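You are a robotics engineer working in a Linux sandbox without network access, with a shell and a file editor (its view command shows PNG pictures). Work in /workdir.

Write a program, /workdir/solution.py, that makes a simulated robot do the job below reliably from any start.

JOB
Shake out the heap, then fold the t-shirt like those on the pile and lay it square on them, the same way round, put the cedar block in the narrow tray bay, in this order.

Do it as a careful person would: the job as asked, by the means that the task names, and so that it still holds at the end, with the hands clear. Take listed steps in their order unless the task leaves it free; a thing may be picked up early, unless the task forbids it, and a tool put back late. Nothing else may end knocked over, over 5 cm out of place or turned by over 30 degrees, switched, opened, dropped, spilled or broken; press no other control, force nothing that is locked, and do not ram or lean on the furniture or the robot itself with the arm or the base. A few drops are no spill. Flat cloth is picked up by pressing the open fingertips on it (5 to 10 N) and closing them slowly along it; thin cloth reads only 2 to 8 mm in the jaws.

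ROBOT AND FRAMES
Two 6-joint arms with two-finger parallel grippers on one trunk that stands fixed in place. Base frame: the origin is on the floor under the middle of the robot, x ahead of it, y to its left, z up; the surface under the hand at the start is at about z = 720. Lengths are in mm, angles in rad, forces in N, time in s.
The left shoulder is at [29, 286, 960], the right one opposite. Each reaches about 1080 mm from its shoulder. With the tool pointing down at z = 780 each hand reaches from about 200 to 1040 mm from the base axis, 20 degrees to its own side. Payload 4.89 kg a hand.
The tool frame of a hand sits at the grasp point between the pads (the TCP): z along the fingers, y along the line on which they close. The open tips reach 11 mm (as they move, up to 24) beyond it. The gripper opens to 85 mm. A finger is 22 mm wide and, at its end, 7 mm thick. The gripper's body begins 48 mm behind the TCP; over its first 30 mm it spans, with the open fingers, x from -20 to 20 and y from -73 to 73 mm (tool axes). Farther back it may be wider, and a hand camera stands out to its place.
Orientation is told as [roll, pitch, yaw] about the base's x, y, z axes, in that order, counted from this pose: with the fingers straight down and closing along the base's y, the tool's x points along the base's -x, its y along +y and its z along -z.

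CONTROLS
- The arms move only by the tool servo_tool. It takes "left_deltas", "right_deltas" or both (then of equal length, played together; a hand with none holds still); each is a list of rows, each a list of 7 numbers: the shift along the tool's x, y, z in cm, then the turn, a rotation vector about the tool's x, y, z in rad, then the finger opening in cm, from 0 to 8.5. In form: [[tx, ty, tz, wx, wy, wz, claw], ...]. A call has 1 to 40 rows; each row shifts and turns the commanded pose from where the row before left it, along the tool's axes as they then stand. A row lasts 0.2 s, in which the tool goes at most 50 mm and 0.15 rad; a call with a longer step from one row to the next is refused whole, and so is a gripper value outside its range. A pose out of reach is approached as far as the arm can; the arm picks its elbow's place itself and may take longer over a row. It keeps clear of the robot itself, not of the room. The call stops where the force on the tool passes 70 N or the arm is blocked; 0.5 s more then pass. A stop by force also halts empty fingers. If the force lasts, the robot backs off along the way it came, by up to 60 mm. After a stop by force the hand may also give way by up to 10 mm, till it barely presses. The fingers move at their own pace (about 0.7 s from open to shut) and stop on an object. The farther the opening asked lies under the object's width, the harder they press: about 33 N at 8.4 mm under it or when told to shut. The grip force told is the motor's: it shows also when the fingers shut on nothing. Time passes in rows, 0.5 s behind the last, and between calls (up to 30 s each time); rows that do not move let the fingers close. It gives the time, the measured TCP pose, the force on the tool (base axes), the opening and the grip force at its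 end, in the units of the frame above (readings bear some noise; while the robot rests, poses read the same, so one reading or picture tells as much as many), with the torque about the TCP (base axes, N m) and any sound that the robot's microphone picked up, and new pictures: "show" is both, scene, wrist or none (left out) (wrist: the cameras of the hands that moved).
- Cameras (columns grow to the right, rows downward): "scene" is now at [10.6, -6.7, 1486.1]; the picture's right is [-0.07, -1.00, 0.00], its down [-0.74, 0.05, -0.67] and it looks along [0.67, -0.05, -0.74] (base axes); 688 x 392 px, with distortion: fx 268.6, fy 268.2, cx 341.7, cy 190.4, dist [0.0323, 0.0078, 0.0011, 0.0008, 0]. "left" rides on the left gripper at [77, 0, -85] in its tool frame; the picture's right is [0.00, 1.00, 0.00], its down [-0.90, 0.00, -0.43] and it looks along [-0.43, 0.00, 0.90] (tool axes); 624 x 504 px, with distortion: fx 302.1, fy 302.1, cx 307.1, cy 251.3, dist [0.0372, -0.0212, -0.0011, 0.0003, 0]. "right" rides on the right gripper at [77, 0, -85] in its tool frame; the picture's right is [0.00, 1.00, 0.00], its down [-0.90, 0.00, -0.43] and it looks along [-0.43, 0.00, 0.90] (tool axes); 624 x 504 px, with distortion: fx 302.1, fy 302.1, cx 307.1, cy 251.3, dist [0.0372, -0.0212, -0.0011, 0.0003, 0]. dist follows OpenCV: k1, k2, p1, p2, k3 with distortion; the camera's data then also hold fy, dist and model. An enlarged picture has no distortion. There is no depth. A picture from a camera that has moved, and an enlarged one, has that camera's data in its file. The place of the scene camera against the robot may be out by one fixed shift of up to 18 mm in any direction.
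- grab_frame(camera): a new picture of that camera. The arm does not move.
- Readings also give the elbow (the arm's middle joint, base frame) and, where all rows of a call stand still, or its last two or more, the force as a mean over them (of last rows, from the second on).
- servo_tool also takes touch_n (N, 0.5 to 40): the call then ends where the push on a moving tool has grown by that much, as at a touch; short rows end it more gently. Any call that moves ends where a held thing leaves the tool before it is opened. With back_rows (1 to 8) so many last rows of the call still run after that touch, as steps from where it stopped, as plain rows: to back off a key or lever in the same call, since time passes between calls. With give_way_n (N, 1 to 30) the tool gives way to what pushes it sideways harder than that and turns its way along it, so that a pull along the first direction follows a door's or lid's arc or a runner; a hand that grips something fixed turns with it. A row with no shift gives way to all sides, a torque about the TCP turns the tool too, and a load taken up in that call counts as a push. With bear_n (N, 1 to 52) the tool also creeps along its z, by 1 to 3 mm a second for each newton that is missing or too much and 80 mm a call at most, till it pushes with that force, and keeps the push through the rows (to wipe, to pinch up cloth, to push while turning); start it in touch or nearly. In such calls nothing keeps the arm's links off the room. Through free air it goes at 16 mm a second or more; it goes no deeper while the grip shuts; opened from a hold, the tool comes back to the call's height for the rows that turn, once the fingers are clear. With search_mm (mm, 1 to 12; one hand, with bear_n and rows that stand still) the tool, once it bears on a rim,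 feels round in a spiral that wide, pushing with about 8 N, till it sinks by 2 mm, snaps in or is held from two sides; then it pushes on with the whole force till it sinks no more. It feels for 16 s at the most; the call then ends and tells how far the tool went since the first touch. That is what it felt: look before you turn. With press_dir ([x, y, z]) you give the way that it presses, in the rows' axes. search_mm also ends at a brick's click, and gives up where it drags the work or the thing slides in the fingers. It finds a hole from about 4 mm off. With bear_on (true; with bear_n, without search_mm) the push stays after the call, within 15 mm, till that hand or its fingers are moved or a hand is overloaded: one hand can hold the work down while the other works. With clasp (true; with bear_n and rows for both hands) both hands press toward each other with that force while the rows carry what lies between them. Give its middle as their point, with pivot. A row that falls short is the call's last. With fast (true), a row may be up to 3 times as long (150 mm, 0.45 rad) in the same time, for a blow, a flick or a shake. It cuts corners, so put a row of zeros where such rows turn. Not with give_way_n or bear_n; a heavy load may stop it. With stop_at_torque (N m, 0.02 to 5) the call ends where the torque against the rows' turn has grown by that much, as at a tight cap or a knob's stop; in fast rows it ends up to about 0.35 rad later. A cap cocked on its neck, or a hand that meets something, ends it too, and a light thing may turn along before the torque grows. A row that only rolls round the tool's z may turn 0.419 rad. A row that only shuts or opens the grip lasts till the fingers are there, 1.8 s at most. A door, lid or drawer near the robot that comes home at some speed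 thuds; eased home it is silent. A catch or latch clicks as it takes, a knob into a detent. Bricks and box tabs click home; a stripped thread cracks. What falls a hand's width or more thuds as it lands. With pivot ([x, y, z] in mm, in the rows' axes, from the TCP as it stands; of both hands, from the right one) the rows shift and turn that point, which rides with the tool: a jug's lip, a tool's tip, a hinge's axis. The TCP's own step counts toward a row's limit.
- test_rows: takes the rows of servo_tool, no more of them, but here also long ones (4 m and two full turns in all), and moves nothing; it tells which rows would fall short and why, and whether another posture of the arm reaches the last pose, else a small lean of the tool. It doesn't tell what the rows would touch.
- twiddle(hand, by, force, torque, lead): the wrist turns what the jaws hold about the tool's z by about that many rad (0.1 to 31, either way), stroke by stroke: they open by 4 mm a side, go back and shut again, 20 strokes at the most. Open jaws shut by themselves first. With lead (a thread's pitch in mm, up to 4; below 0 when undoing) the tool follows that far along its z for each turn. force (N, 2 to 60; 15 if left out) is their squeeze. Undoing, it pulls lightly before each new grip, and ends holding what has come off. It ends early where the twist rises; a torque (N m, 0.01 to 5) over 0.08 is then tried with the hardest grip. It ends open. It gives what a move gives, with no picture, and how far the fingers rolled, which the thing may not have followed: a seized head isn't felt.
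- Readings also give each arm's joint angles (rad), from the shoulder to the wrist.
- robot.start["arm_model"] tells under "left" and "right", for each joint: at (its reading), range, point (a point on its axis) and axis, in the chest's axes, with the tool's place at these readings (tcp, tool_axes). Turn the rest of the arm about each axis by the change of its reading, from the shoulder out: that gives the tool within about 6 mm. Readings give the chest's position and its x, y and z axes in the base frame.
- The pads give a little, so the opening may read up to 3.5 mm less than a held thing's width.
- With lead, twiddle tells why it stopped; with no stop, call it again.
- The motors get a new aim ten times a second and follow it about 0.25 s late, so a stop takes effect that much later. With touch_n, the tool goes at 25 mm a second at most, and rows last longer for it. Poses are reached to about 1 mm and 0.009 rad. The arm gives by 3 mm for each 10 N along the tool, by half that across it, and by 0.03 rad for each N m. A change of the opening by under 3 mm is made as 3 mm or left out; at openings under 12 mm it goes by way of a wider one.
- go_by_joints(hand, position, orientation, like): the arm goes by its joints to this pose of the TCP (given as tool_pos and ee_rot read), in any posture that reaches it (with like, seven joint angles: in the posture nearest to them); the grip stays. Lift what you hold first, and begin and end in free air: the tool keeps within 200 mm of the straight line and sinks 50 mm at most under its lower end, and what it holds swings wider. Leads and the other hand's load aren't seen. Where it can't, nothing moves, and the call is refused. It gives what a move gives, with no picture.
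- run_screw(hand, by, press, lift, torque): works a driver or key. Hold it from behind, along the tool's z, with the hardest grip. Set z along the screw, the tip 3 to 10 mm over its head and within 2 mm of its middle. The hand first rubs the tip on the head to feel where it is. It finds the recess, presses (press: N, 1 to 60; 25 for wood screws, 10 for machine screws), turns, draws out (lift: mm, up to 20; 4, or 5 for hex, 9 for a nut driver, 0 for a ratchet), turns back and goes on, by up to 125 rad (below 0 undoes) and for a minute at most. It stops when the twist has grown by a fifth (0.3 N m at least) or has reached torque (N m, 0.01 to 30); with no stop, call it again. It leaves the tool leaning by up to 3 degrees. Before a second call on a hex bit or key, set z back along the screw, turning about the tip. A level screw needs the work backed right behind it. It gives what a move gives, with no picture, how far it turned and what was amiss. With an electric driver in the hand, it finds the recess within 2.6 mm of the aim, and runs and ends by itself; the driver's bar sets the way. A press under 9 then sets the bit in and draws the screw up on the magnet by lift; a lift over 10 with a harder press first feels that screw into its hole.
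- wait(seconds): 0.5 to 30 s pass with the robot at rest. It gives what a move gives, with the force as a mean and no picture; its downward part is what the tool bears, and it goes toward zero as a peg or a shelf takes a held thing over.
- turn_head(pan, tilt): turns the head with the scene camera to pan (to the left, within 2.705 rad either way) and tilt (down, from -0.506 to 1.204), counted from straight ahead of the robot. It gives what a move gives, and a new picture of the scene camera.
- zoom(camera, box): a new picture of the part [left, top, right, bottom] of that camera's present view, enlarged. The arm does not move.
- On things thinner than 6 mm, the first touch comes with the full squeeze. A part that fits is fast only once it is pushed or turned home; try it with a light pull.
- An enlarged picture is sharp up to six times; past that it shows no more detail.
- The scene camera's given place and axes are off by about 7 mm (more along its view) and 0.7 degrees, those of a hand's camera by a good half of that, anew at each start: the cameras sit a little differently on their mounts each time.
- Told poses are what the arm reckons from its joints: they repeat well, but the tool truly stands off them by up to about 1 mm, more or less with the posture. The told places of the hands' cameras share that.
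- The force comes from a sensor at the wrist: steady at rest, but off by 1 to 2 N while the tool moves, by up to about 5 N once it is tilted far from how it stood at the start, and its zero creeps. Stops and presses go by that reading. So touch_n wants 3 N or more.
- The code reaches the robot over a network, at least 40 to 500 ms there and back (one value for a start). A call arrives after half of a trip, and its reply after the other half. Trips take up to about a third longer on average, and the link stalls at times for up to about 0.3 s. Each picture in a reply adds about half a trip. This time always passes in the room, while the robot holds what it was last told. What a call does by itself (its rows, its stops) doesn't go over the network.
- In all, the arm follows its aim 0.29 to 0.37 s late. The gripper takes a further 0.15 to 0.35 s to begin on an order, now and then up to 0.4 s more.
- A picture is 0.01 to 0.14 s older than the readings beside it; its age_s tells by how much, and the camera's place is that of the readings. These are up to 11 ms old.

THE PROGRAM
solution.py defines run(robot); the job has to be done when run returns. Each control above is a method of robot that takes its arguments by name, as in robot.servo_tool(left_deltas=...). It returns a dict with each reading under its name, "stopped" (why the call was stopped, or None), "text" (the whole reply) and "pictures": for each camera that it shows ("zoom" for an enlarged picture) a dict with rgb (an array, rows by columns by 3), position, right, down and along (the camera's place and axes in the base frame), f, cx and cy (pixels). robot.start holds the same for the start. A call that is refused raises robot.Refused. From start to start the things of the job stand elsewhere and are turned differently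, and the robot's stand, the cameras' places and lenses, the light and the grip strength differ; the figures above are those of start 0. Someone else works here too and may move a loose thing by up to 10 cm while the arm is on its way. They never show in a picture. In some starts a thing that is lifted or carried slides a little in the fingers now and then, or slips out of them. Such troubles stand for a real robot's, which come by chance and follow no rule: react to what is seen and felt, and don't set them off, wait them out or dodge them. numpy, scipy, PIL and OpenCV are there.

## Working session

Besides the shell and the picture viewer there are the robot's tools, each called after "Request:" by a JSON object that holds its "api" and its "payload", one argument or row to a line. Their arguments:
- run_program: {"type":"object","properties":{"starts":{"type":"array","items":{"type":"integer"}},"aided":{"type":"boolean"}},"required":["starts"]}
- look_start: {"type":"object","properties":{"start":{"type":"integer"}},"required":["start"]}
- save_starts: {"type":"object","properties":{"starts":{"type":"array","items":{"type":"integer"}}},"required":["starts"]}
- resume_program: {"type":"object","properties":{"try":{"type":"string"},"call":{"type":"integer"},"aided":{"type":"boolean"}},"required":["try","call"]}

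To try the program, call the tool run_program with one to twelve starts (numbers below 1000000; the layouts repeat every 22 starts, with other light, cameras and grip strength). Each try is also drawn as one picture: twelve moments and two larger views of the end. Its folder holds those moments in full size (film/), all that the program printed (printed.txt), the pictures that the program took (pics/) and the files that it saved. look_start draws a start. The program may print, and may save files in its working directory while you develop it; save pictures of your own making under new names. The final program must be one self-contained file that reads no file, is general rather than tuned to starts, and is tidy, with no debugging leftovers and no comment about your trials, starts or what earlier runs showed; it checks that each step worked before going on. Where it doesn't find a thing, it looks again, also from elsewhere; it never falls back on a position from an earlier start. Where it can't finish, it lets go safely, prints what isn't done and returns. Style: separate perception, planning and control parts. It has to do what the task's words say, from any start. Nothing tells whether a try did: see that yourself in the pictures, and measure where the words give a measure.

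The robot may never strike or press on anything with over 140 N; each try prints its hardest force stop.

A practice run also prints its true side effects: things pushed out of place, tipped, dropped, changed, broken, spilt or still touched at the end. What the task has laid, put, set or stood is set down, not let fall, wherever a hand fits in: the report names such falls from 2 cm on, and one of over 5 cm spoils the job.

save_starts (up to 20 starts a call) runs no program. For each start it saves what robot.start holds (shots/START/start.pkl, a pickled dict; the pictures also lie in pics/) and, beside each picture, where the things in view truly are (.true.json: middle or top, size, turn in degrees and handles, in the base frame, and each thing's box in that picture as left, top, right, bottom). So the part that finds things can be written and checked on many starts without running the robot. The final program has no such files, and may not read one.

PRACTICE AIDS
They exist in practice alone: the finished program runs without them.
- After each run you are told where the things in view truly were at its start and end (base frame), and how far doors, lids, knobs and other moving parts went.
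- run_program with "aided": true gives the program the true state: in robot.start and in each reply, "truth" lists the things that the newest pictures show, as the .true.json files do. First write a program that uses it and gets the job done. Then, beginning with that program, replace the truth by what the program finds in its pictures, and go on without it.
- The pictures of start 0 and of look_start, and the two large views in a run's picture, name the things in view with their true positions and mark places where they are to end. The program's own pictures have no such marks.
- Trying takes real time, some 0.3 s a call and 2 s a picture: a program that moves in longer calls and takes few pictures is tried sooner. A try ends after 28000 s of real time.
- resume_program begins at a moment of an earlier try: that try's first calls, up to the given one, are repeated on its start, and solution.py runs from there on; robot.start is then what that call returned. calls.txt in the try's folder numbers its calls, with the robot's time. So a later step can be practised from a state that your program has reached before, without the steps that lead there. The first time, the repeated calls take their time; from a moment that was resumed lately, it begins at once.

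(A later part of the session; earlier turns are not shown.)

```bash
cd /workdir; ls; wc -l src/*; cat build.sh; ls dev
```

```text
build.sh
dev
pics
runs
shots
solution.py
src
start0
tools
v
   174 src/a_base.py
   472 src/b_see.py
   479 src/c_plan.py
   216 src/d_ctrl.py
   644 src/e_job.py
  1985 total
#!/bin/bash
cd /workdir; cat src/a_base.py src/b_see.py src/c_plan.py src/d_ctrl.py src/e_job.py "$@" > solution.py; python3 -c "import solution" && wc -l solution.py
big.py
brief.py
colstat.py
debug.py
ed.py
ends.py
fitcaps.py
fitcaps2.py
geo.py
height.py
layouts.pkl
ld.py
lib0.py
lib1.py
looks.py
mkstate.py
mock.py
mockall.sh
mockhooks.py
profiles.py
seq.py
sheet.py
sizes.py
solution_020.py
some.py
src_020
state.py
t_crease.py
t_crease2.py
t_fit.py
t_flat.py
t_flaws.py
t_hang.py
t_layout.py
t_pile.py
t_plan.py
t_see.py
t_stack.py
t_x.py
tops.py
var1.py
x_lay.py
x_tray.py
x_up.py
xshow.sh
```

```bash
cd /workdir; cat src/a_base.py src/c_plan.py
```

```text
"""Shake out a heaped t-shirt, fold it, lay it on the pile, then put the cedar block in the tray's narrow bay.

Parts: geometry, perception (pictures to places), planning (places to poses), control (poses to robot calls)
and the job that ties them together. Lengths are in mm and angles in rad, in the base frame.
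"""
from dataclasses import dataclass, field, replace

import cv2
import numpy as np
from scipy.ndimage import binary_fill_holes, map_coordinates, minimum_filter
from scipy.optimize import least_squares, minimize
from scipy.spatial.transform import Rotation
from scipy.stats import theilslopes

TABLE_Z = 720.0
HANDS = ("left", "right")
SIDE = {"left": 1.0, "right": -1.0}
OTHER = {"left": "right", "right": "left"}

# The flat shirt: u runs from the collar to the hem, v across.
HEM_U, BODY_V = 462.0, 173.0
HALF_SHIRT = np.array([(-3, 0), (-10, 50), (37, 140), (122, 268), (194, 214), (190, BODY_V), (HEM_U, BODY_V)], float)
SHIRT = np.vstack([HALF_SHIRT, HALF_SHIRT[:0:-1] * (1, -1)])
CORNERS = {"sleeves": np.array([125.0, 262.0]), "hem": np.array([HEM_U, BODY_V])}

# The table and the wall shelf over it in the mat's frame: x away from the table's front edge, y to the left along it.
MAT_SIZE, TABLE_X, TABLE_Y = (390.0, 360.0), (-230.0, 560.0), (-770.0, 395.0)
SHELF_X, SHELF_Z = 205.0, 1475.0
TRAY_SIZE, TRAY_RIM_Z, BAY_OFFSET, BAY_WIDTH, BAY_FLOOR_Z = (350.0, 245.0), TABLE_Z + 16, 143.0, 54.0, TABLE_Z + 4
PILE_SIZE, PILE_Z, BLOCK_SIZE = (244.0, 215.0), TABLE_Z + 45, (70.0, 30.0, 22.0)
PRINT_PLACE, CIRCLE_PLACE = np.array([-63.0, 14.0]), np.array([3.0, -10.0])


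class Trouble(Exception):
    """A step did not work out."""


# ---------------------------------------------------------------- geometry

def norm(v):
    return float(np.linalg.norm(v))


def unit(v):
    return np.asarray(v, float) / (norm(v) + 1e-9)


def heading(angle):
    return np.array([np.cos(angle), np.sin(angle)])


def angle_of(v):
    return float(np.arctan2(v[1], v[0]))


def left_of(v):
    return np.array([-v[1], v[0]])


def wrap(angle, period=2 * np.pi):
    return (angle + period / 2) % period - period / 2


def at_height(xy, z):
    return np.array([xy[0], xy[1], z], float)


def rectangle(xs, ys):
    return np.array([(xs[0], ys[0]), (xs[1], ys[0]), (xs[1], ys[1]), (xs[0], ys[1])], float)


def outline_points(polygon, step):
    """Points at even steps along a closed polygon."""
    closed = np.vstack([polygon, polygon[:1]])
    along = np.r_[0, np.cumsum(np.linalg.norm(np.diff(closed, axis=0), axis=1))]
    at = np.arange(0, along[-1], step)
    return np.c_[np.interp(at, along, closed[:, 0]), np.interp(at, along, closed[:, 1])]


@dataclass(frozen=True)
class Frame:
    """A place and a direction on the table."""
    origin: np.ndarray
    angle: float

    @property
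    def axes(self):
        return np.array([heading(self.angle), left_of(heading(self.angle))])

    def world(self, local):
        return self.origin + np.asarray(local, float) @ self.axes

    def local(self, world):
        return (np.asarray(world, float) - self.origin) @ self.axes.T

    def carried(self, before, after):
        """Where this ends when it rides on something that goes from one frame to another."""
        return replace(self, origin=after.world(before.local(self.origin)), angle=self.angle + after.angle - before.angle)


@dataclass(frozen=True)
class Box(Frame):
    """A rectangle on the table, its length along the frame's direction."""
    length: float = 0.0
    width: float = 0.0

    def corners(self, margin=0.0):
        x, y = self.length / 2 + margin, self.width / 2 + margin
        return self.world(rectangle((-x, x), (-y, y)))

    def distance(self, points):
        """How far points lie outside the box; below zero inside it."""
        over = np.abs(self.local(points)) - (self.length / 2, self.width / 2)
        return np.linalg.norm(np.maximum(over, 0), axis=-1) + np.minimum(over.max(axis=-1), 0)

    def facing(self, angle):
        """The same rectangle, told with the one of its four directions that is nearest to the angle."""
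        quarters = round(wrap(angle - self.angle) / (np.pi / 2))
        size = (self.width, self.length) if quarters % 2 else (self.length, self.width)
        return Box(self.origin, wrap(self.angle + quarters * np.pi / 2), *size)


def between(a, b):
    """Frames at small steps on the straight way from one frame to another, the first left out."""
    count = 1 + int(max(norm(b.origin - a.origin) / 20, abs(b.angle - a.angle) / 0.09))
    return [Frame(a.origin + (b.origin - a.origin) * k / count, a.angle + (b.angle - a.angle) * k / count)
            for k in range(1, count + 1)]


def box_around(points):
    centre, (length, width), degrees = cv2.minAreaRect(np.asarray(points, np.float32))
    return Box(np.array(centre), np.radians(degrees), length, width)


FINGERS_DOWN = np.diag([-1.0, 1.0, -1.0])


def leaning(lean):
    return Rotation.from_rotvec([lean[1], -lean[0], 0]).as_matrix()


@dataclass(frozen=True)
class Pose:
    """A hand: its TCP, its yaw, the lean of its fingers from straight down (a level vector) and its opening."""
    point: np.ndarray
    yaw: float = 0.0
    lean: np.ndarray = field(default_factory=lambda: np.zeros(2))
    opening: float = 0.0

    @property
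    def xy(self):
        return self.point[:2]

    @property
    def axes(self):
        return leaning(self.lean) @ Rotation.from_rotvec([0, 0, self.yaw]).as_matrix() @ FINGERS_DOWN

    def but(self, **changes):
        return replace(self, **changes)

    def raised(self, height):
        return self.but(point=self.point + (0, 0, height))

    def toward(self, other, share):
        return Pose(self.point + (other.point - self.point) * share, self.yaw + (other.yaw - self.yaw) * share,
                    self.lean + (other.lean - self.lean) * share, other.opening)

    @staticmethod
    def from_axes(point, axes, opening, near_yaw):
        lean = unit(axes[:2, 2]) * np.arccos(np.clip(-axes[2, 2], -1, 1))
        yaw = angle_of((leaning(lean).T @ axes @ FINGERS_DOWN)[:2, 0])
        return Pose(point, near_yaw + wrap(yaw - near_yaw), lean, opening)


# ---------------------------------------------------------------- planning

SHOULDER = {hand: np.array([60.0, 420.0 * SIDE[hand], 960.0]) for hand in HANDS}
MOUNT = {hand: np.array([29.0, 286.0 * SIDE[hand], 960.0]) for hand in HANDS}
UPPER_ARM, FOREARM, WRIST_LINK, TOOL_LENGTH = 425.0, 392.0, 100.0, 242.0
EASY_STRETCH, FULL_STRETCH, SAFE_GAP = 797.0, 810.0, 28.0
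REST = {hand: Pose(np.array([470.0, 310.0 * SIDE[hand], 1050.0]), opening=85.0) for hand in HANDS}
LEFT_PARKED = Pose(np.array([330.0, 600.0, 1050.0]), 0.5, opening=85.0)
TIP_REACH, PINCH_OPENING = 22.5, 36.0
SHIRT_POINTS = np.vstack([(outline_points(SHIRT, 25) - (230, 0)) * share + (230, 0) for share in (1, 0.7, 0.4)])
FOLD_V, HEM_FOLD_V = 113.0, 105.0
SIDE_INSET, SIDE_SLACK, SIDE_LIFT, SIDE_LEAN, SIDE_OPENING, SIDE_Z = 12.0, 14.0, 0.75, 0.5, 36.0, 8.0
SIDE_HEM_U = 440.0
CROSS_INSET, CROSS_SHORT, CROSS_LIFT, CROSS_LEAN, CROSS_OPENING, CROSS_Z = 14.0, 50.0, 0.7, 0.5, 38.0, 18.0
CARRY_V, CARRY_INSET, CARRY_OPENING, CARRY_LEAN, CARRY_END, CARRY_Z, CARRY_LEAD = 78.0, 20.0, 56.0, 0.4, 27.0, 34.0, 35.0
TRAY_HOLD, TRAY_HOLD_Z, UPRIGHT_REACH = np.array([2 - TRAY_SIZE[0] / 2, 0.0]), TABLE_Z + 30, 893.0
BLOCK_HOLD_Z, BLOCK_LIFT = TABLE_Z + 20, 27.0


def distance_from(hand, xy):
    return np.linalg.norm(np.asarray(xy)[..., :2] - SHOULDER[hand][:2], axis=-1)


def bearing(hand, xy):
    return angle_of(np.asarray(xy)[:2] - SHOULDER[hand][:2])


def wrist_points(hand, point, lean):
    """The three wrist joints from the hand inward and the normal of the arm's plane; lean may be a stack."""
    tilt = np.linalg.norm(lean, axis=-1, keepdims=True)
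    fingers = np.concatenate([lean * np.sinc(tilt / np.pi), -np.cos(tilt)], -1)
    centre = point - TOOL_LENGTH * fingers
    x, y, _ = np.moveaxis(centre - SHOULDER[hand], -1, 0)
    swing = np.arctan2(y, x) + SIDE[hand] * np.arcsin(134 / np.maximum(np.hypot(x, y), 140))
    normal = np.stack([-np.sin(swing), np.cos(swing), 0 * swing], -1)
    link = np.cross(fingers, normal)
    inner = centre - WRIST_LINK * link / np.linalg.norm(link, axis=-1, keepdims=True)
    return centre, inner, inner + 127 * SIDE[hand] * normal, normal


def stretch(hand, point, lean):
    return np.linalg.norm(wrist_points(hand, point, lean)[2] - SHOULDER[hand], axis=-1)


def reaches(hand, pose, limit=FULL_STRETCH):
    return stretch(hand, pose.point, pose.lean) <= limit + 0.5


def leaned_to_reach(hand, pose, way=None, limit=EASY_STRETCH, most=1.45):
    """The pose with just as much more lean, outward or the given way, as the arm needs to get there."""
    if stretch(hand, pose.point, pose.lean) <= limit:
        return pose
    leans = pose.lean + np.arange(0, 1.5, 0.005)[:, None] * (heading(bearing(hand, pose.xy)) if way is None else way)
    leans = leans[np.linalg.norm(leans, axis=1) <= max(most, norm(pose.lean) + 1e-6)]
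    return pose.but(lean=leans[np.argmin(np.maximum(stretch(hand, pose.point, leans), limit))])


def shelf_gap(hand, point, lean, mat):
    """The room between the wrist and the wall shelf."""
    centre, inner, outer, _ = wrist_points(hand, point, lean)
    joints = np.stack([centre + (centre - point) / 8, centre, inner + 0.4 * (inner - centre), outer])
    before, below = SHELF_X - mat.local(joints[..., :2])[..., 0], SHELF_Z - joints[..., 2]
    return np.where(np.minimum(before, below) > 0, np.hypot(before, below), np.maximum(before, below)).min(axis=0) - 52


def ducked(hand, pose, mat, room=15.0):
    """The pose, leaned toward the wall by as much as keeps the wrist clear of the shelf."""
    if mat is None or shelf_gap(hand, pose.point, pose.lean, mat) >= room:
        return pose
    leans = pose.lean + np.arange(0, 1.2, 0.01)[:, None] * heading(mat.angle)
    return pose.but(lean=leans[np.argmax(np.minimum(shelf_gap(hand, pose.point, leans, mat), room))])


def off_body(hand, pose, room=295.0):
    """The pose with as much less lean as keeps the wrist away from the arm's mount on the trunk."""
    leans = np.linspace(1, 0, 41)[:, None] * pose.lean
    gaps = np.linalg.norm(wrist_points(hand, pose.point, leans)[0] - MOUNT[hand], axis=1)
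    return pose.but(lean=leans[np.argmax(np.minimum(gaps, room))])


def arm_spheres(hand, pose):
    """Centres and radii of spheres that cover the arm."""
    centre, inner, outer, normal = wrist_points(hand, pose.point, pose.lean)
    ahead, up, inward = np.array([normal[1], -normal[0], 0]), np.array([0, 0, 1.0]), -SIDE[hand] * normal
    span = min(norm(outer - SHOULDER[hand]), UPPER_ARM + FOREARM - 1)
    rise = np.arctan2(outer[2] - SHOULDER[hand][2], (outer - SHOULDER[hand]) @ ahead)
    rise += np.arccos(np.clip((UPPER_ARM ** 2 + span ** 2 - FOREARM ** 2) / (2 * UPPER_ARM * span), -1, 1))
    elbow = SHOULDER[hand] + UPPER_ARM * (np.cos(rise) * ahead + np.sin(rise) * up)
    axes, width = pose.axes, 12 + pose.opening / 2

    def tool(*offset):
        return pose.point + axes @ offset

    links = [(SHOULDER[hand] + 138 * inward, elbow + 138 * inward, 62), (elbow, outer, 52), (outer, inner, 52),
             (inner + 0.4 * (inner - centre), centre, 50), (tool(0, 0, -TOOL_LENGTH - 30), tool(0, 0, -90), 48),
             (tool(0, -width, -45), tool(0, width, -45), 30), (tool(77, 0, -85), tool(50, 0, -120), 32)]
    return np.vstack([np.linspace(a, b, 9) for a, b, _ in links]), np.repeat([radius for *_, radius in links], 9)


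def clearance(poses):
    """The gap between the two arms."""
    (a, radii_a), (b, radii_b) = (arm_spheres(hand, leaned_to_reach(hand, poses[hand])) for hand in HANDS)
    return float((np.linalg.norm(a[:, None] - b, axis=2) - radii_a[:, None] - radii_b).min())


def way_clearance(now, legs):
    least = np.inf
    for leg in legs:
        then = {**now, **leg}
        least = min(least, *(clearance({h: now[h].toward(then[h], k) for h in HANDS}) for k in np.linspace(0.1, 1, 10)))
        now = then
    return least


def lifted(pose):
    return pose.raised(TABLE_Z + 110 - pose.point[2]) if pose.point[2] < TABLE_Z + 100 else pose


def rests_beside(place):
    """Where each hand waits while the other works at this place."""
    return {hand: pose.but(point=pose.point + (0, SIDE[hand] * max(1.9 * SIDE[hand] * place[1] - 310, 0), 0))
            for hand, pose in REST.items()}


def way_out(hand, pose, rests):
    """Legs that take one empty hand up and back to its own side."""
    return [{hand: lifted(pose)}, {hand: rests[hand].but(opening=pose.opening)}]


def free_route(now, goals, free_hands, rests):
    """Legs that take the hands to their goals without the arms meeting; free hands rise first and may step aside."""
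    up = {hand: lifted(now[hand]) for hand in free_hands if lifted(now[hand]) is not now[hand]}
    rest = {hand: rests[hand].but(opening=now[hand].opening) for hand in free_hands}
    one_by_one = [{hand: pose} for hand, pose in goals.items()]
    ends = [[goals], [{**rest, **goals}], one_by_one, one_by_one[::-1]]
    starts = [[up], [up, rest]] + [way_out(hand, now[hand], rests) + [{h: up[h] for h in up if h != hand}] for hand in free_hands]
    routes = [[leg for leg in start + end if leg] for start in starts for end in ends]
    enough, gaps = min(SAFE_GAP, clearance(now) - 2, clearance({**now, **goals}) - 2), []
    for route in routes:
        gaps.append(way_clearance(now, route))
        if gaps[-1] > enough:
            break
    if max(gaps) < min(enough, -12):
        raise Trouble("the arms are in each other's way")
    return routes[int(np.argmax(gaps))]


def usable_yaw(hand, xy, yaw, near=None):
    """Of the two yaws that give this line of closing, the one in the wrist's range that is nearer to the wish."""
    straight = bearing(hand, xy)
    first = straight + wrap(yaw - straight, np.pi)
    choices = [y for y in (first, first - np.pi, first + np.pi) if abs(y - straight) < 2.55]
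    return min(choices, key=lambda y: abs(y - (straight if near is None else near)))


def pinch_pose(hand, xy, closing, near_yaw=None, opening=PINCH_OPENING, least_lean=0.0):
    """Open fingertips on the table round a point, closing along the given line or as near to it as reach allows."""
    wanted, outward = usable_yaw(hand, xy, angle_of(closing) + np.pi / 2, near_yaw), bearing(hand, xy)
    for share in np.linspace(0, 1, 7):
        yaw = wanted + share * wrap(outward - wanted, np.pi)
        way = heading(outward + wrap(yaw - outward, np.pi))
        pose = leaned_to_reach(hand, Pose(at_height(xy, TABLE_Z + TIP_REACH), yaw, least_lean * way, opening), way, 792, 0.6)
        if reaches(hand, pose, EASY_STRETCH) and (norm(pose.lean) < 0.46 or share == 1):
            tilt = norm(pose.lean)
            tips = at_height(xy + way * min(8.0, 50 * tilt), TABLE_Z + 11 * np.sin(tilt))
            return pose.but(point=tips - TIP_REACH * pose.axes[:, 2])
    return None


def effort(poses):
    """A price for holding these poses: long reaches and arms close together are dear, the impossible is infinite."""
< truncated lines 346-401 >
...)
        return total + (40 * wrap(frame.angle - np.pi)) ** 2 + 0.005 * norm(frame.world((230, 0)) - mat.origin) ** 2

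    frames = [Frame(mat.world((x, y)) - 230 * heading(angle), angle) for x in range(-60, 201, 15)
              for y in range(-160, 201, 15) for angle in np.pi + np.arange(-1.2, 1.21, 0.1)]
    best = min(frames, key=lambda frame: price(frame, block, 880))
    return best if price(best, block, 880) < 45000 else min(frames, key=lambda frame: price(frame, None, 1000))


def gap_to_shirt(block, frame):
    """How far the block lies from a shirt that is flat in this frame."""
    return np.inf if block is None else float(block.distance(frame.world(SHIRT_POINTS)).min())


def choose_parking(block, work, table, tray, heap):
    """A spot far from the work place, to which the right hand can carry the block past the heap and the tray."""
    def worth(spot):
        way = np.linspace(block.origin, spot, 30)
        free = np.linalg.norm(way - heap, axis=1).min() > 150 and tray.distance(way).min() > 120
        return norm(spot - work.world((230, 0))) * (free and 400 < distance_from("right", spot) < UPRIGHT_REACH - 15)

    return max((table.world((x, y)) for x in range(-300, 301, 20) for y in range(-480, 481, 20)), key=worth)


def choose_lane(work, table):
    """The line across the work place, directed to the left, along which either hand can trail the shirt."""
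    def price(lane):
        far = np.array([distance_from(hand, lane.world(SIDE[hand] * np.array([(-160, 0), (340, 0)]))) for hand in HANDS])
        total = (np.maximum(far - 1020, 0) ** 2).sum() + (np.maximum(table.distance(lane.world([(230, 0), (-230, 0)])) + 110, 0) ** 2).sum()
        return total + 0.01 * norm(lane.origin - work.world((270, 0))) ** 2 + (10 * (lane.angle - work.angle + np.pi / 2)) ** 2

    return min((Frame(work.world((270 + u, v)), work.angle - np.pi / 2 + turn) for u in range(0, 201, 20)
                for v in range(-200, 201, 20) for turn in np.linspace(-1.2, 1.2, 17)), key=price)


def choose_changing_place(work, table, tray, span):
    """Where the hem can lie pointing at the robot, its corners in both hands' reach and the shirt to its left, if anywhere."""
    def price(middle):
        corners = middle + np.outer((-0.5, 0.5), span * heading(work.angle))
        total = sum((np.maximum(distance_from(hand, corners) - 800, 0) ** 2).sum() for hand in HANDS)
        total += 30 * max(table.distance(corners).max() + 40, 0) ** 2 + 30 * max(70 - tray.distance(corners).min(), 0) ** 2
        return total + 0.3 * norm(middle - work.world((265, 110))) ** 2

    middle = min((work.world((u, v)) for u in range(220, 341, 10) for v in range(-20, 181, 10)), key=price)
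    return middle if table.distance(middle - 300 * left_of(heading(work.angle))) < -60 else None


def chord_poses(now, middle, z, direction, span, lean=np.zeros(2), apart=0.0):
    """Both hands round a middle, the left one in that direction, their yaws turned along with the line between them."""
    turn, poses = wrap(angle_of(direction) - angle_of(now["left"].xy - now["right"].xy)), {}
    for hand in HANDS:
        xy = middle + SIDE[hand] * direction * span / 2
        yaw = np.clip(now[hand].yaw + turn, bearing(hand, xy) - 2.7, bearing(hand, xy) + 2.7)
        poses[hand] = Pose(at_height(xy, z), yaw, lean - apart * SIDE[hand] * direction)
    return poses


def plan_hand_change(now, middle, line, span):
    """Legs that turn the hanging shirt and set its held edge down along this line, the arms clear of each other."""
    across, plans = left_of(line), []
    for aside, share in ((200, 1.0), (160, 1.0), (160, 0.7), (110, 0.7), (60, 0.6)):
        turned = heading(angle_of(across) - share * np.pi / 2)
        legs = [chord_poses(now, middle + aside * part * across, z, way, span, lean * across + 0.3 * line)
                for part, z, way, lean in ((1, 1200, turned, 0.0), (0.75, 960, line, 0.2), (0, TABLE_Z + 34, line, 0.5))]
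        plans.append((min(way_clearance(now, legs), SAFE_GAP), legs))
    return max(plans, key=lambda plan: plan[0])[1]


def fold_arc(hand, start, end, lift, lean, count):
    """Poses that carry the fingertips from a pinch over to an end point along half an ellipse, leaning as they go."""
    poses, tips = [], start.point + TIP_REACH * start.axes[:, 2]
    for turn in np.linspace(0, np.pi, count + 1)[1:]:
        point = tips + (end - tips) * (1 - np.cos(turn)) / 2 + (0, 0, lift * np.sin(turn))
        pose = leaned_to_reach(hand, Pose(point + (0, 0, TIP_REACH), start.yaw, start.lean + lean * turn / np.pi))
        poses.append(pose.but(point=point - TIP_REACH * pose.axes[:, 2]))
    return poses


def plan_side_fold(frame, side, sleeve, hem):
    """The strokes, each pinches and legs, that turn one side of the shirt over.

    Two hands do it in one stroke, the one at the hem leaning out of the way; where they cannot, one hand takes two.
    """
    out, plans = side * left_of(heading(frame.angle)), []

    def arc(hand, pose, xy, fold_v, lean):
        radius = (xy - frame.origin) @ out - fold_v
        end = at_height(xy - (2 * radius - SIDE_SLACK) * out, TABLE_Z + SIDE_Z)
        return fold_arc(hand, pose, end, SIDE_LIFT * radius, lean * out, 12)

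    for near in HANDS:
        far = OTHER[near]
        for away, over in ((0.0, 1), (0.15, 1), (0.3, 1), (0.3, 0.4), (0.45, 0.4), (0.45, 0)):
            poses = {near: pinch_pose(near, hem, out, None, SIDE_OPENING, away), far: pinch_pose(far, sleeve, out, None, SIDE_OPENING)}
            if np.isinf(effort(poses)):
                continue
            legs = [{near: a, far: b} for a, b in zip(arc(near, poses[near], hem, HEM_FOLD_V, SIDE_LEAN),
                                                      arc(far, poses[far], sleeve, FOLD_V, SIDE_LEAN * over))]
            drawn_back = {hand: pose.but(point=pose.point - 35 * pose.axes[:, 2]) for hand, pose in legs[-1].items()}
            gap = min(map(clearance, legs[2::3] + [drawn_back]))
            if gap > -10 and all(reaches(hand, pose) for hand, pose in legs[-1].items()):
                plans.append((effort(poses) + 400 * away + 100 * (1 - over) + 40 * max(SAFE_GAP - gap, 0), poses, legs))
    if plans:
        return [min(plans, key=lambda plan: plan[0])[1:]]
    for xy, fold_v in ((sleeve, FOLD_V), (hem, HEM_FOLD_V)):
        hand = min(HANDS, key=lambda h: distance_from(h, xy))
        pose = pinch_pose(hand, xy, out, None, SIDE_OPENING)
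        if pose is None:
            raise Trouble("a side of the shirt is out of reach")
        plans.append(({hand: pose}, [{hand: at} for at in arc(hand, pose, xy, fold_v, SIDE_LEAN)]))
    return plans


def plan_cross_ends(strip):
    """How far the strip is drawn toward the robot to bring its collar into reach, and where the hands then lay its hem."""
    def ends(drawn):
        return {hand: at_height(strip.world((strip.length / 2 - CROSS_SHORT - drawn, 78 * SIDE[hand])), TABLE_Z + CROSS_Z) for hand in HANDS}

    drawn = min(range(0, 211, 10), key=lambda d: 0.3 * d + max(905, *(distance_from(hand, end) for hand, end in ends(d).items())))
    return drawn, ends(drawn)


def plan_lay(held, pile, length):
    """Legs that lift a packet by its fold, trail it over the pile's collar end and lay it down, and their price."""
    way, span = -heading(pile.angle), norm(held["left"].xy - held["right"].xy) + 3
    start, chord = (held["left"].xy + held["right"].xy) / 2, unit(held["left"].xy - held["right"].xy)
    top, plans = PILE_Z + length + 40, []
    for apart in (0.0, 0.15, 0.3):
        def over_pile(along, z, lean=0.0):
            return chord_poses(held, pile.origin + along * way, z, left_of(way), span, -lean * way, apart)

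        end = length / 2 - CARRY_END
        ends = (over_pile(end, PILE_Z + CARRY_Z, lean) for lean in np.linspace(CARRY_LEAN, 0, 5))
        down = next((poses for poses in ends if all(reaches(hand, poses[hand], EASY_STRETCH) for hand in HANDS)),
                    over_pile(end, PILE_Z + CARRY_Z))
        legs = [chord_poses(held, start - along * left_of(chord), z, chord, span, apart=apart * share)
                for along, z, share in ((45, TABLE_Z + 150, 0.5), (70, top, 1))]
        legs += [over_pile(-length / 2 - CARRY_LEAD, top), over_pile(-length / 2 - 6, PILE_Z + length), down]
        gap = way_clearance(held, legs)
        if gap > -5 and all(reaches(hand, leaned_to_reach(hand, leg[hand], most=1.0)) for leg in legs for hand in HANDS):
            plans.append((1000 * apart + 40 * max(12 - gap, 0), legs))
    return min(plans, key=lambda plan: plan[0]) if plans else (np.inf, None)


def packet_pinches(packet):
    """Both hands on the packet's fold."""
    return {hand: pinch_pose(hand, packet.world((CARRY_INSET - packet.length / 2, CARRY_V * SIDE[hand])), heading(packet.angle),
                             packet.angle - SIDE[hand] * np.pi / 2, CARRY_OPENING) for hand in HANDS}


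def tray_hold(tray, twist):
    """The right hand on the outer wall of the tray's narrow bay."""
    return Pose(at_height(tray.world(TRAY_HOLD), TRAY_HOLD_Z), tray.angle + twist)


class TrayTrip:
    """Plans how the tray slides and turns to a place where both hands can lay the packet on its pile."""
    STEP, TURN, START = 15.0, 0.14, (30, 16, 4)

    def __init__(self, mat, tray, pile, packet, block):
        self.mat, self.table, self.tray, self.pile, self.packet = mat, table_of(mat), tray, pile, packet
        self.things = np.vstack([outline_points(box.corners(), 20) for box in (packet, block) if box] + [packet.origin])
        self.angles = tray.angle + self.TURN * (np.arange(61) - self.START[0])
        self.spots = tray.origin + self.STEP * (np.moveaxis(np.indices((33, 50)), 0, -1) - self.START[1:]) @ mat.axes
        self.nearest = min(distance_from("right", tray.world(TRAY_HOLD)) - 15, 330)
        self.wall_side = min(mat.local(tray.world(TRAY_HOLD))[1] - 10, TABLE_Y[0] + 215)

    def room(self, spots, angle):
        """For the tray at these spots: its gap to the things on the table, and how far inside the edge its middle is."""
        shape = replace(self.tray, origin=np.zeros(2), angle=angle)
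        return shape.distance(self.things - spots[..., None, :]).min(axis=-1), -self.table.distance(spots)

    def is_free(self, spots, angle, twist):
        """Whether the tray has room at these spots and the hand can hold it there."""
        at, (gap, footing) = Frame(np.zeros(2), angle), self.room(spots, angle)
        offset = spots + at.world(TRAY_HOLD) - SHOULDER["right"][:2]
        far, roll = np.linalg.norm(offset, axis=-1), angle + twist - np.arctan2(offset[..., 1], offset[..., 0])
        to_wall = self.mat.local(spots[..., None, :] + at.world(Box(np.zeros(2), 0, *TRAY_SIZE).corners()))[..., 1].min(axis=-1)
        return ((gap > 12) & (footing > 80) & (far > self.nearest) & (far < UPRIGHT_REACH + 5) & (np.abs(roll) < 2.7)
                & (to_wall > TABLE_Y[0] + 15) & (self.mat.local(spots + at.world(TRAY_HOLD))[..., 1] > self.wall_side))

    def prices(self, angle):
        """How badly the tray stands for the lay at each spot."""
        at, (gap, footing) = Frame(np.zeros(2), angle), self.room(self.spots, angle)
        turn, middle = wrap(angle - self.packet.angle - np.pi), self.tray.local(self.pile.origin)
        price = np.maximum(170 - footing, 0) ** 2 / 8 + 300 * turn ** 2
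        for hand in HANDS:
            for along, easy in ((-110, 780), (160, 860)):
                far = distance_from(hand, self.spots + at.world(middle + (along, -CARRY_V * SIDE[hand])))
                price += np.maximum(far - easy, 0) ** 2 / 12
        return np.where((gap > 28) & (footing > 95) & (-0.9 < turn < 1.2), price, np.inf)

    def steps_from_start(self, twist):
        """For each turn and spot, the number of steps that take the tray there."""
        free = np.array([self.is_free(self.spots, angle, twist) for angle in self.angles])
        steps = np.full(free.shape, np.inf)
        steps[self.START] = 0
        for _ in range(80):
            steps = np.minimum(steps, np.where(free, minimum_filter(steps, 3, mode="nearest") + 1, np.inf))
        return steps

    def station(self, cell):
        return replace(self.tray, origin=self.spots[cell[1:]], angle=self.angles[cell[0]])

    def route(self, steps, cell, twist):
        """The few stations, joined by straight moves, that lead from the start to this cell."""
        cells = [cell]
        while steps[cells[-1]] > 0:
            near = [tuple(np.clip(np.add(cells[-1], k) - 1, 0, np.subtract(steps.shape, 1))) for k in np.ndindex(3, 3, 3)]
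            cells.append(min(near, key=lambda c: steps[c] + norm(np.subtract(c, self.START)) / 200))
        way, stations = [self.station(c) for c in cells], [self.tray]
        way.pop()
        while way:
            straight = (k for k, goal in enumerate(way)
                        if all(self.is_free(at.origin, at.angle, twist) for at in between(stations[-1], goal)))
            k = next(straight, len(way) - 1)
            stations, way = stations + [way[k]], way[:k]
        return stations

    def plan(self):
        """The tray's stations, and the twist of the hand against the tray."""
        held, prices, choices = packet_pinches(self.packet), np.array([self.prices(angle) for angle in self.angles]), []
        if np.isinf(effort(held)):
            raise Trouble("the folded shirt is out of reach")
        middle = np.pi / 2 + np.pi * np.round((bearing("right", self.tray.origin) - self.tray.angle - np.pi / 2) / np.pi)
        for twist in middle + np.array([-np.pi, 0, np.pi]):
            steps = self.steps_from_start(twist)
            totals = prices + 4 * steps
            for k in np.argsort(totals, axis=None)[:90:6]:
                cell = np.unravel_index(k, totals.shape)
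                if np.isfinite(totals[cell]):
                    pile = self.pile.carried(self.tray, self.station(cell))
                    choices.append((totals[cell] + plan_lay(held, pile, self.packet.length)[0], steps, cell, twist))
        price, *best = min(choices, key=lambda choice: choice[0], default=(np.inf,))
        if np.isinf(price):
            raise Trouble("the tray cannot be brought into both hands' reach")
        return self.route(*best), best[2]


def block_hold(hand, block, near_yaw):
    """A hand round the block's ends."""
    return Pose(at_height(block.origin, BLOCK_HOLD_Z), usable_yaw(hand, block.origin, block.angle + np.pi / 2, near_yaw), opening=85.0)


def bay_of(tray):
    return Box(tray.world((-BAY_OFFSET, 0)), tray.angle + np.pi / 2, TRAY_SIZE[1] - 15, BAY_WIDTH)


def place_in_bay(tray):
    """The spot nearest to the bay's middle where the right hand can set the block down."""
    spots = [bay_of(tray).world((along, 0)) for along in (0, 20, -20, 40, -40, 55, -55)]
    return min(spots, key=lambda xy: max(distance_from("right", xy), UPRIGHT_REACH - 10))
```

```bash
cd /workdir; sed -n 168,232p src/c_plan.py; cat src/d_ctrl.py
```

```text
def effort(poses):
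    """A price for holding these poses: long reaches and arms close together are dear, the impossible is infinite."""
    if any(pose is None for pose in poses.values()):
        return np.inf
    price = sum(max(distance_from(hand, pose.xy) - 700, 0) ** 2 / 100 for hand, pose in poses.items())
    gap = clearance(poses) if len(poses) == 2 else np.inf
    return price + 10 * max(60 - gap, 0) if gap > 0 else np.inf


def survey_poses(centre):
    """Two poses that look down at a place from its left and from its right."""
    middle = centre * min(1.0, 760 / norm(centre))
    ahead = angle_of(centre - (-400, 0))
    return {hand: Pose(at_height(middle + 125 * SIDE[hand] * left_of(heading(ahead)), 1160), ahead - SIDE[hand] * np.pi / 2,
                       opening=85.0) for hand in HANDS}


def look_pose(hand, xy, height, yaw=None):
    """A pose that has the place in the middle of what the hand's camera sees past its fingers."""
    yaw = bearing(hand, xy) if yaw is None else yaw
    for slant in np.arange(0.0, 0.8, 0.05):
        back = heading(bearing(hand, xy)) * height * np.tan(slant) + heading(yaw) * (0.2 * height - 77)
        pose = Pose(at_height(xy - back, TABLE_Z + height - 85), yaw, heading(bearing(hand, xy)) * slant, 85.0)
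        if reaches(hand, pose, EASY_STRETCH):
            return pose
    return None


def calibration_poses(centre):
    """Views of the mat from different sides and heights."""
    ahead = angle_of(centre - (-400, 0))
    frame = Frame(centre * min(1.0, 760 / norm(centre)), ahead)
    views = [survey_poses(centre)]
    for x, y, z, turn in ((-110, 125, 960, 0.0), (0, 185, 1100, 1.3)):
        views.append({hand: Pose(at_height(frame.world((x, y * SIDE[hand])), z), ahead + turn * SIDE[hand], opening=85.0)
                      for hand in HANDS})
    return [{hand: pose for hand, pose in view.items() if distance_from(hand, pose.xy) < 930} for view in views]


def table_of(mat):
    return Box(mat.world((np.mean(TABLE_X), np.mean(TABLE_Y))), mat.angle, np.ptp(TABLE_X), np.ptp(TABLE_Y))


def choose_work_frame(mat, tray, block):
    """Where the shirt is to lie flat, hem toward the robot: on the table, clear of things, and in both arms' reach.

    Where there is no such place, the block has to make room, and one corner of the hem is left to one hand.
    """
    rim, table = outline_points(SHIRT, 25), table_of(mat)

    def price(frame, block, crosswise):
        edge = frame.world(rim)
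        total = 6 * max(table.distance(edge).max() + 45, 0) ** 2 + 6 * max(45 - tray.distance(edge).min(), 0) ** 2
        total += 4 * max(50 - gap_to_shirt(block, frame), 0) ** 2
        for hand in HANDS:
            needs = np.array([(450, 158, 860), (450, -158, crosswise), (150, 225, 880), (150, 0, 920), (0, 156, 990), (90, 250, 930)])
            far = distance_from(hand, frame.world(needs[:, :2] * (1, -SIDE[hand])))
            total += (np.maximum(far - needs[:, 2], 0) ** 2).sum()
        return total + (40 * wrap(frame.angle - np.pi)) ** 2 + 0.005 * norm(frame.world((230, 0)) - mat.origin) ** 2

    frames = [Frame(mat.world((x, y)) - 230 * heading(angle), angle) for x in range(-60, 201, 15)
              for y in range(-160, 201, 15) for angle in np.pi + np.arange(-1.2, 1.21, 0.1)]
    best = min(frames, key=lambda frame: price(frame, block, 880))
# ---------------------------------------------------------------- control

class Arms:
    """Moves the hands through poses and feels what they hold."""
    ROW_SHIFT, ROW_TURN, FELL_SHORT = 45.0, 0.145, "a hand fell short of its pose"

    def __init__(self, robot):
        self.robot, self.reading = robot, robot.start
        self.holding, self.mat, self.rest = set(), None, REST
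        self.pose = {hand: Pose(np.zeros(3), opening=min(robot.start[hand + "_opening"], 85.0)) for hand in HANDS}
        self.follow(robot.start)

    def follow(self, reading, stopped=True):
        """Takes over the measured poses; a hand that bears on something is sprung back, and keeps its aim instead."""
        self.reading = reading
        for hand, pose in self.pose.items():
            axes = Rotation.from_euler("xyz", reading[hand + "_ee_rot"]).as_matrix() @ FINGERS_DOWN
            point = np.array(reading[hand + "_tool_pos"], float)
            if stopped or self.force(hand)[2] < 3 or point[2] - pose.point[2] < 0.8:
                self.pose[hand] = Pose.from_axes(point, axes, pose.opening, bearing(hand, point))

    def force(self, hand):
        return np.array(self.reading[hand + "_ft_force"], float)

    def gap(self, hand):
        return self.reading[hand + "_opening"]

    def is_empty(self, hand):
        return self.gap(hand) < 0.5

    def rows(self, hand, poses):
        rows, last = [], self.pose[hand]
        for pose in poses:
            turn = Rotation.from_matrix(last.axes.T @ pose.axes).as_rotvec()
            rows.append([float(x) for x in (*(last.axes.T @ (pose.point - last.point) / 10), *turn, pose.opening / 10)])
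            last = pose
        return rows

    def steps(self, legs, shift):
        """The legs cut into steps that each fit into a row."""
        hands = [hand for hand in HANDS if any(hand in leg for leg in legs)]
        aim = {hand: self.pose[hand] for hand in hands}
        steps = {hand: [aim[hand]] for hand in hands}
        for leg in legs:
            goal = {**aim, **leg}
            count = max(1, *(int(np.ceil(norm(goal[h].point - aim[h].point) / shift)) for h in hands))
            for hand, poses in self.cut(aim, goal, {h: steps[h][-1] for h in hands}, count).items():
                steps[hand] += poses
            aim = goal
        return {hand: poses[1:] for hand, poses in steps.items()}

    def cut(self, aim, goal, last, count):
        """Equal steps from aim to goal, leaned where reach or the shelf asks for it, and halved where that turns too fast."""
        def turn(a, b):
            return Rotation.from_matrix(a.axes.T @ b.axes).magnitude()

        count = max(count, *(int(np.ceil((abs(goal[h].yaw - aim[h].yaw) + 0.8 * norm(goal[h].lean - aim[h].lean)) / 0.135))
                             for h in aim))
        steps = {hand: [] for hand in aim}
        for share in np.arange(1, count + 1) / count:
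            now = {hand: self.within_reach(hand, aim[hand].toward(goal[hand], share)) for hand in aim}
            parts = max(1, *(int(np.ceil(turn(last[h], now[h]) / (0.93 * self.ROW_TURN))) for h in aim))
            for hand in aim:
                steps[hand] += [last[hand].toward(now[hand], k / parts) for k in range(1, parts + 1)]
            last = now
        return steps

    def within_reach(self, hand, pose):
        return leaned_to_reach(hand, ducked(hand, off_body(hand, pose), self.mat), limit=FULL_STRETCH - 3)

    def move(self, *legs, shift=ROW_SHIFT, **options):
        """Goes through the legs, each a pose for one or both hands. Returns why it stopped early, if it did."""
        steps = self.steps(legs, shift)
        for first in range(0, len(next(iter(steps.values()))), 40):
            part = {hand: poses[first:first + 40] for hand, poses in steps.items()}
            reading = self.robot.servo_tool(**{h + "_deltas": self.rows(h, poses) for h, poses in part.items()}, **options)
            self.pose.update({hand: poses[-1] for hand, poses in part.items()})
            short = any(norm(reading[hand + "_tool_pos"] - self.pose[hand].point) > 18 for hand in part)
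            stopped = reading["stopped"] or (short and self.FELL_SHORT)
            self.follow(reading, stopped)
            if stopped:
                return stopped
        return None

    def go(self, *legs, **options):
        """A move that has to go through, with all that is held still in the fingers."""
        self.check(self.move(*legs, **options))

    def check(self, stopped):
        if any(self.is_empty(hand) for hand in self.holding):
            raise Trouble("what was held slipped out of the fingers")
        if stopped:
            raise Trouble(stopped)

    def travel(self, goals):
        """Takes empty hands to their goals, over the things on the table and round each other."""
        free = [hand for hand in HANDS if hand not in self.holding]
        stopped = self.move(*free_route(self.pose, goals, free, self.rest))
        for hand in sorted(free, key=lambda h: -self.pose[h].point[0]):
            if stopped == self.FELL_SHORT:
                self.move(*way_out(hand, self.pose[hand], self.rest))
                stopped = self.move(*free_route(self.pose, goals, free, self.rest))
        self.check(stopped)

    def clear_for(self, hands):
        """Takes the other hand to its rest, if only one is to work."""
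        if len(hands) == 1:
            self.travel({OTHER[hand]: self.rest[OTHER[hand]] for hand in hands})

    def grip(self, hands, opening):
        self.move({hand: self.pose[hand].but(opening=opening) for hand in hands})

    def press(self, poses, force):
        """Sets fingertips down at these poses and corrects their height till each bears about that force."""
        self.travel({hand: pose.raised(70) for hand, pose in poses.items()})
        unloaded = {hand: self.force(hand)[2] for hand in poses}
        self.go({hand: pose.raised(16) for hand, pose in poses.items()},
                *({hand: pose.raised(height) for hand, pose in poses.items()} for height in (8, 3, 0)))
        for _ in range(5):
            loads = {hand: self.force(hand)[2] - unloaded[hand] for hand in poses}
            if all(0.55 * force < load < 1.9 * force for load in loads.values()):
                break
            self.go({hand: self.pose[hand].raised(0.4 * (load - force) - (1.0 if load < 1 else 0)) for hand, load in loads.items()})

    def pinch(self, poses, least=0.9, deeper=None):
        """Pinches cloth, trying deeper in where a hand gets less than that thickness. Returns whether all hands hold."""
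        for enough in [least] if deeper is None else [least, least, 0.65 * least]:
            self.press(poses, 7.0)
            self.grip(poses, 0.0)
            self.holding |= {hand for hand in poses if self.gap(hand) >= enough}
            missed = {hand: pose for hand, pose in poses.items() if hand not in self.holding}
            if not missed:
                return True
            self.move({hand: self.pose[hand].but(opening=pose.opening) for hand, pose in missed.items()})
            poses = {hand: pose.but(point=pose.point + at_height(deeper, 0)) for hand, pose in missed.items() if deeper is not None}
        return False

    def let_go(self, hands, opening=26.0):
        """Opens the fingers and draws them back along themselves, then up."""
        self.holding -= set(hands)
        self.grip(hands, opening)
        back = {hand: self.pose[hand].but(point=self.pose[hand].point - 35 * self.pose[hand].axes[:, 2]) for hand in hands}
        self.move(back, {hand: pose.raised(45 if pose.point[2] < 1000 else 0) for hand, pose in back.items()})

    def withdraw(self):
        """Lowers and lets go of what is still held, and takes both hands out of the way."""
        if self.holding:
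            self.move({hand: self.pose[hand].but(point=at_height(self.pose[hand].xy, TABLE_Z + 30)) for hand in self.holding},
                      touch_n=6.0)
            self.let_go(list(self.holding), 85.0)
        try:
            self.travel(self.rest)
        except Trouble as trouble:
            print(f"the hands stay short of their rest: {trouble}")

    def shake(self, way, strokes=2):
        """Shakes what hangs from the hands to and fro."""
        here = {hand: self.pose[hand] for hand in self.holding}
        away = {hand: pose.but(point=pose.point + way) for hand, pose in here.items()}
        self.go(*[away, away, here, here] * strokes, shift=140.0, fast=True)

    def pull_taut(self, most):
        """Draws the hands apart till the cloth between them is taut. Returns their distance."""
        left, right = self.pose["left"].point, self.pose["right"].point
        way, extra = unit(left - right), max(most - norm(left - right), 10) / 2
        stopped = self.move({h: self.pose[h].but(point=self.pose[h].point + SIDE[h] * way * extra) for h in HANDS},
                            shift=12.0, touch_n=3.5)
        ease = 4.0 if stopped else 0.0
        self.go({hand: self.pose[hand].but(point=self.pose[hand].point - SIDE[hand] * way * ease) for hand in HANDS})
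        return norm(self.pose["left"].point - self.pose["right"].point)


class Eyes:
    """Takes pictures, moving the hands' cameras to where they see a place."""

    def __init__(self, robot, arms):
        self.robot, self.arms = robot, arms
        self.errors = {hand: np.zeros(6) for hand in HANDS}
        self.gains = {camera: np.ones(3) for camera in (*HANDS, "scene")}

    def scene(self):
        return self.robot.grab_frame(camera="scene")["pictures"]["scene"]

    def turn_head(self, pan, tilt=0.8):
        return self.robot.turn_head(pan=float(pan), tilt=tilt)["pictures"]["scene"]

    def close_up(self, picture, point, radius):
        """An enlarged picture of the scene camera round a point."""
        column, row = project(picture, point)
        half = picture["f"] * radius / norm(point - picture["position"])
        height, width = picture["rgb"].shape[:2]
        box = np.clip([column - 1.7 * half, row - half, column + 1.7 * half, row + half], 0, [width, height] * 2)
        return balanced(self.robot.zoom(camera="scene", box=[int(x) for x in box])["pictures"]["zoom"], self.gains["scene"])

    def corrected(self, picture):
        return balanced(remounted(picture, self.errors[picture["hand"]]), self.gains[picture["hand"]])

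    def from_hand(self, hand):
        return self.corrected(dict(self.robot.grab_frame(camera=hand)["pictures"][hand], hand=hand))

    def from_poses(self, poses):
        if not poses or any(pose is None for pose in poses.values()):
            raise Trouble("no camera can be brought over the place")
        self.arms.travel(poses)
        return [self.from_hand(hand) for hand in poses]

    def over(self, centre):
        """Pictures of a place from both its sides; one hand takes both where the other cannot get there."""
        poses = survey_poses(centre)
        short = [hand for hand in HANDS if distance_from(hand, poses[hand].xy) > 930]
        if not short:
            return self.from_poses(poses)
        hand = OTHER[short[0]]
        return [picture for pose in poses.values() for picture in self.from_poses({hand: pose})]
```

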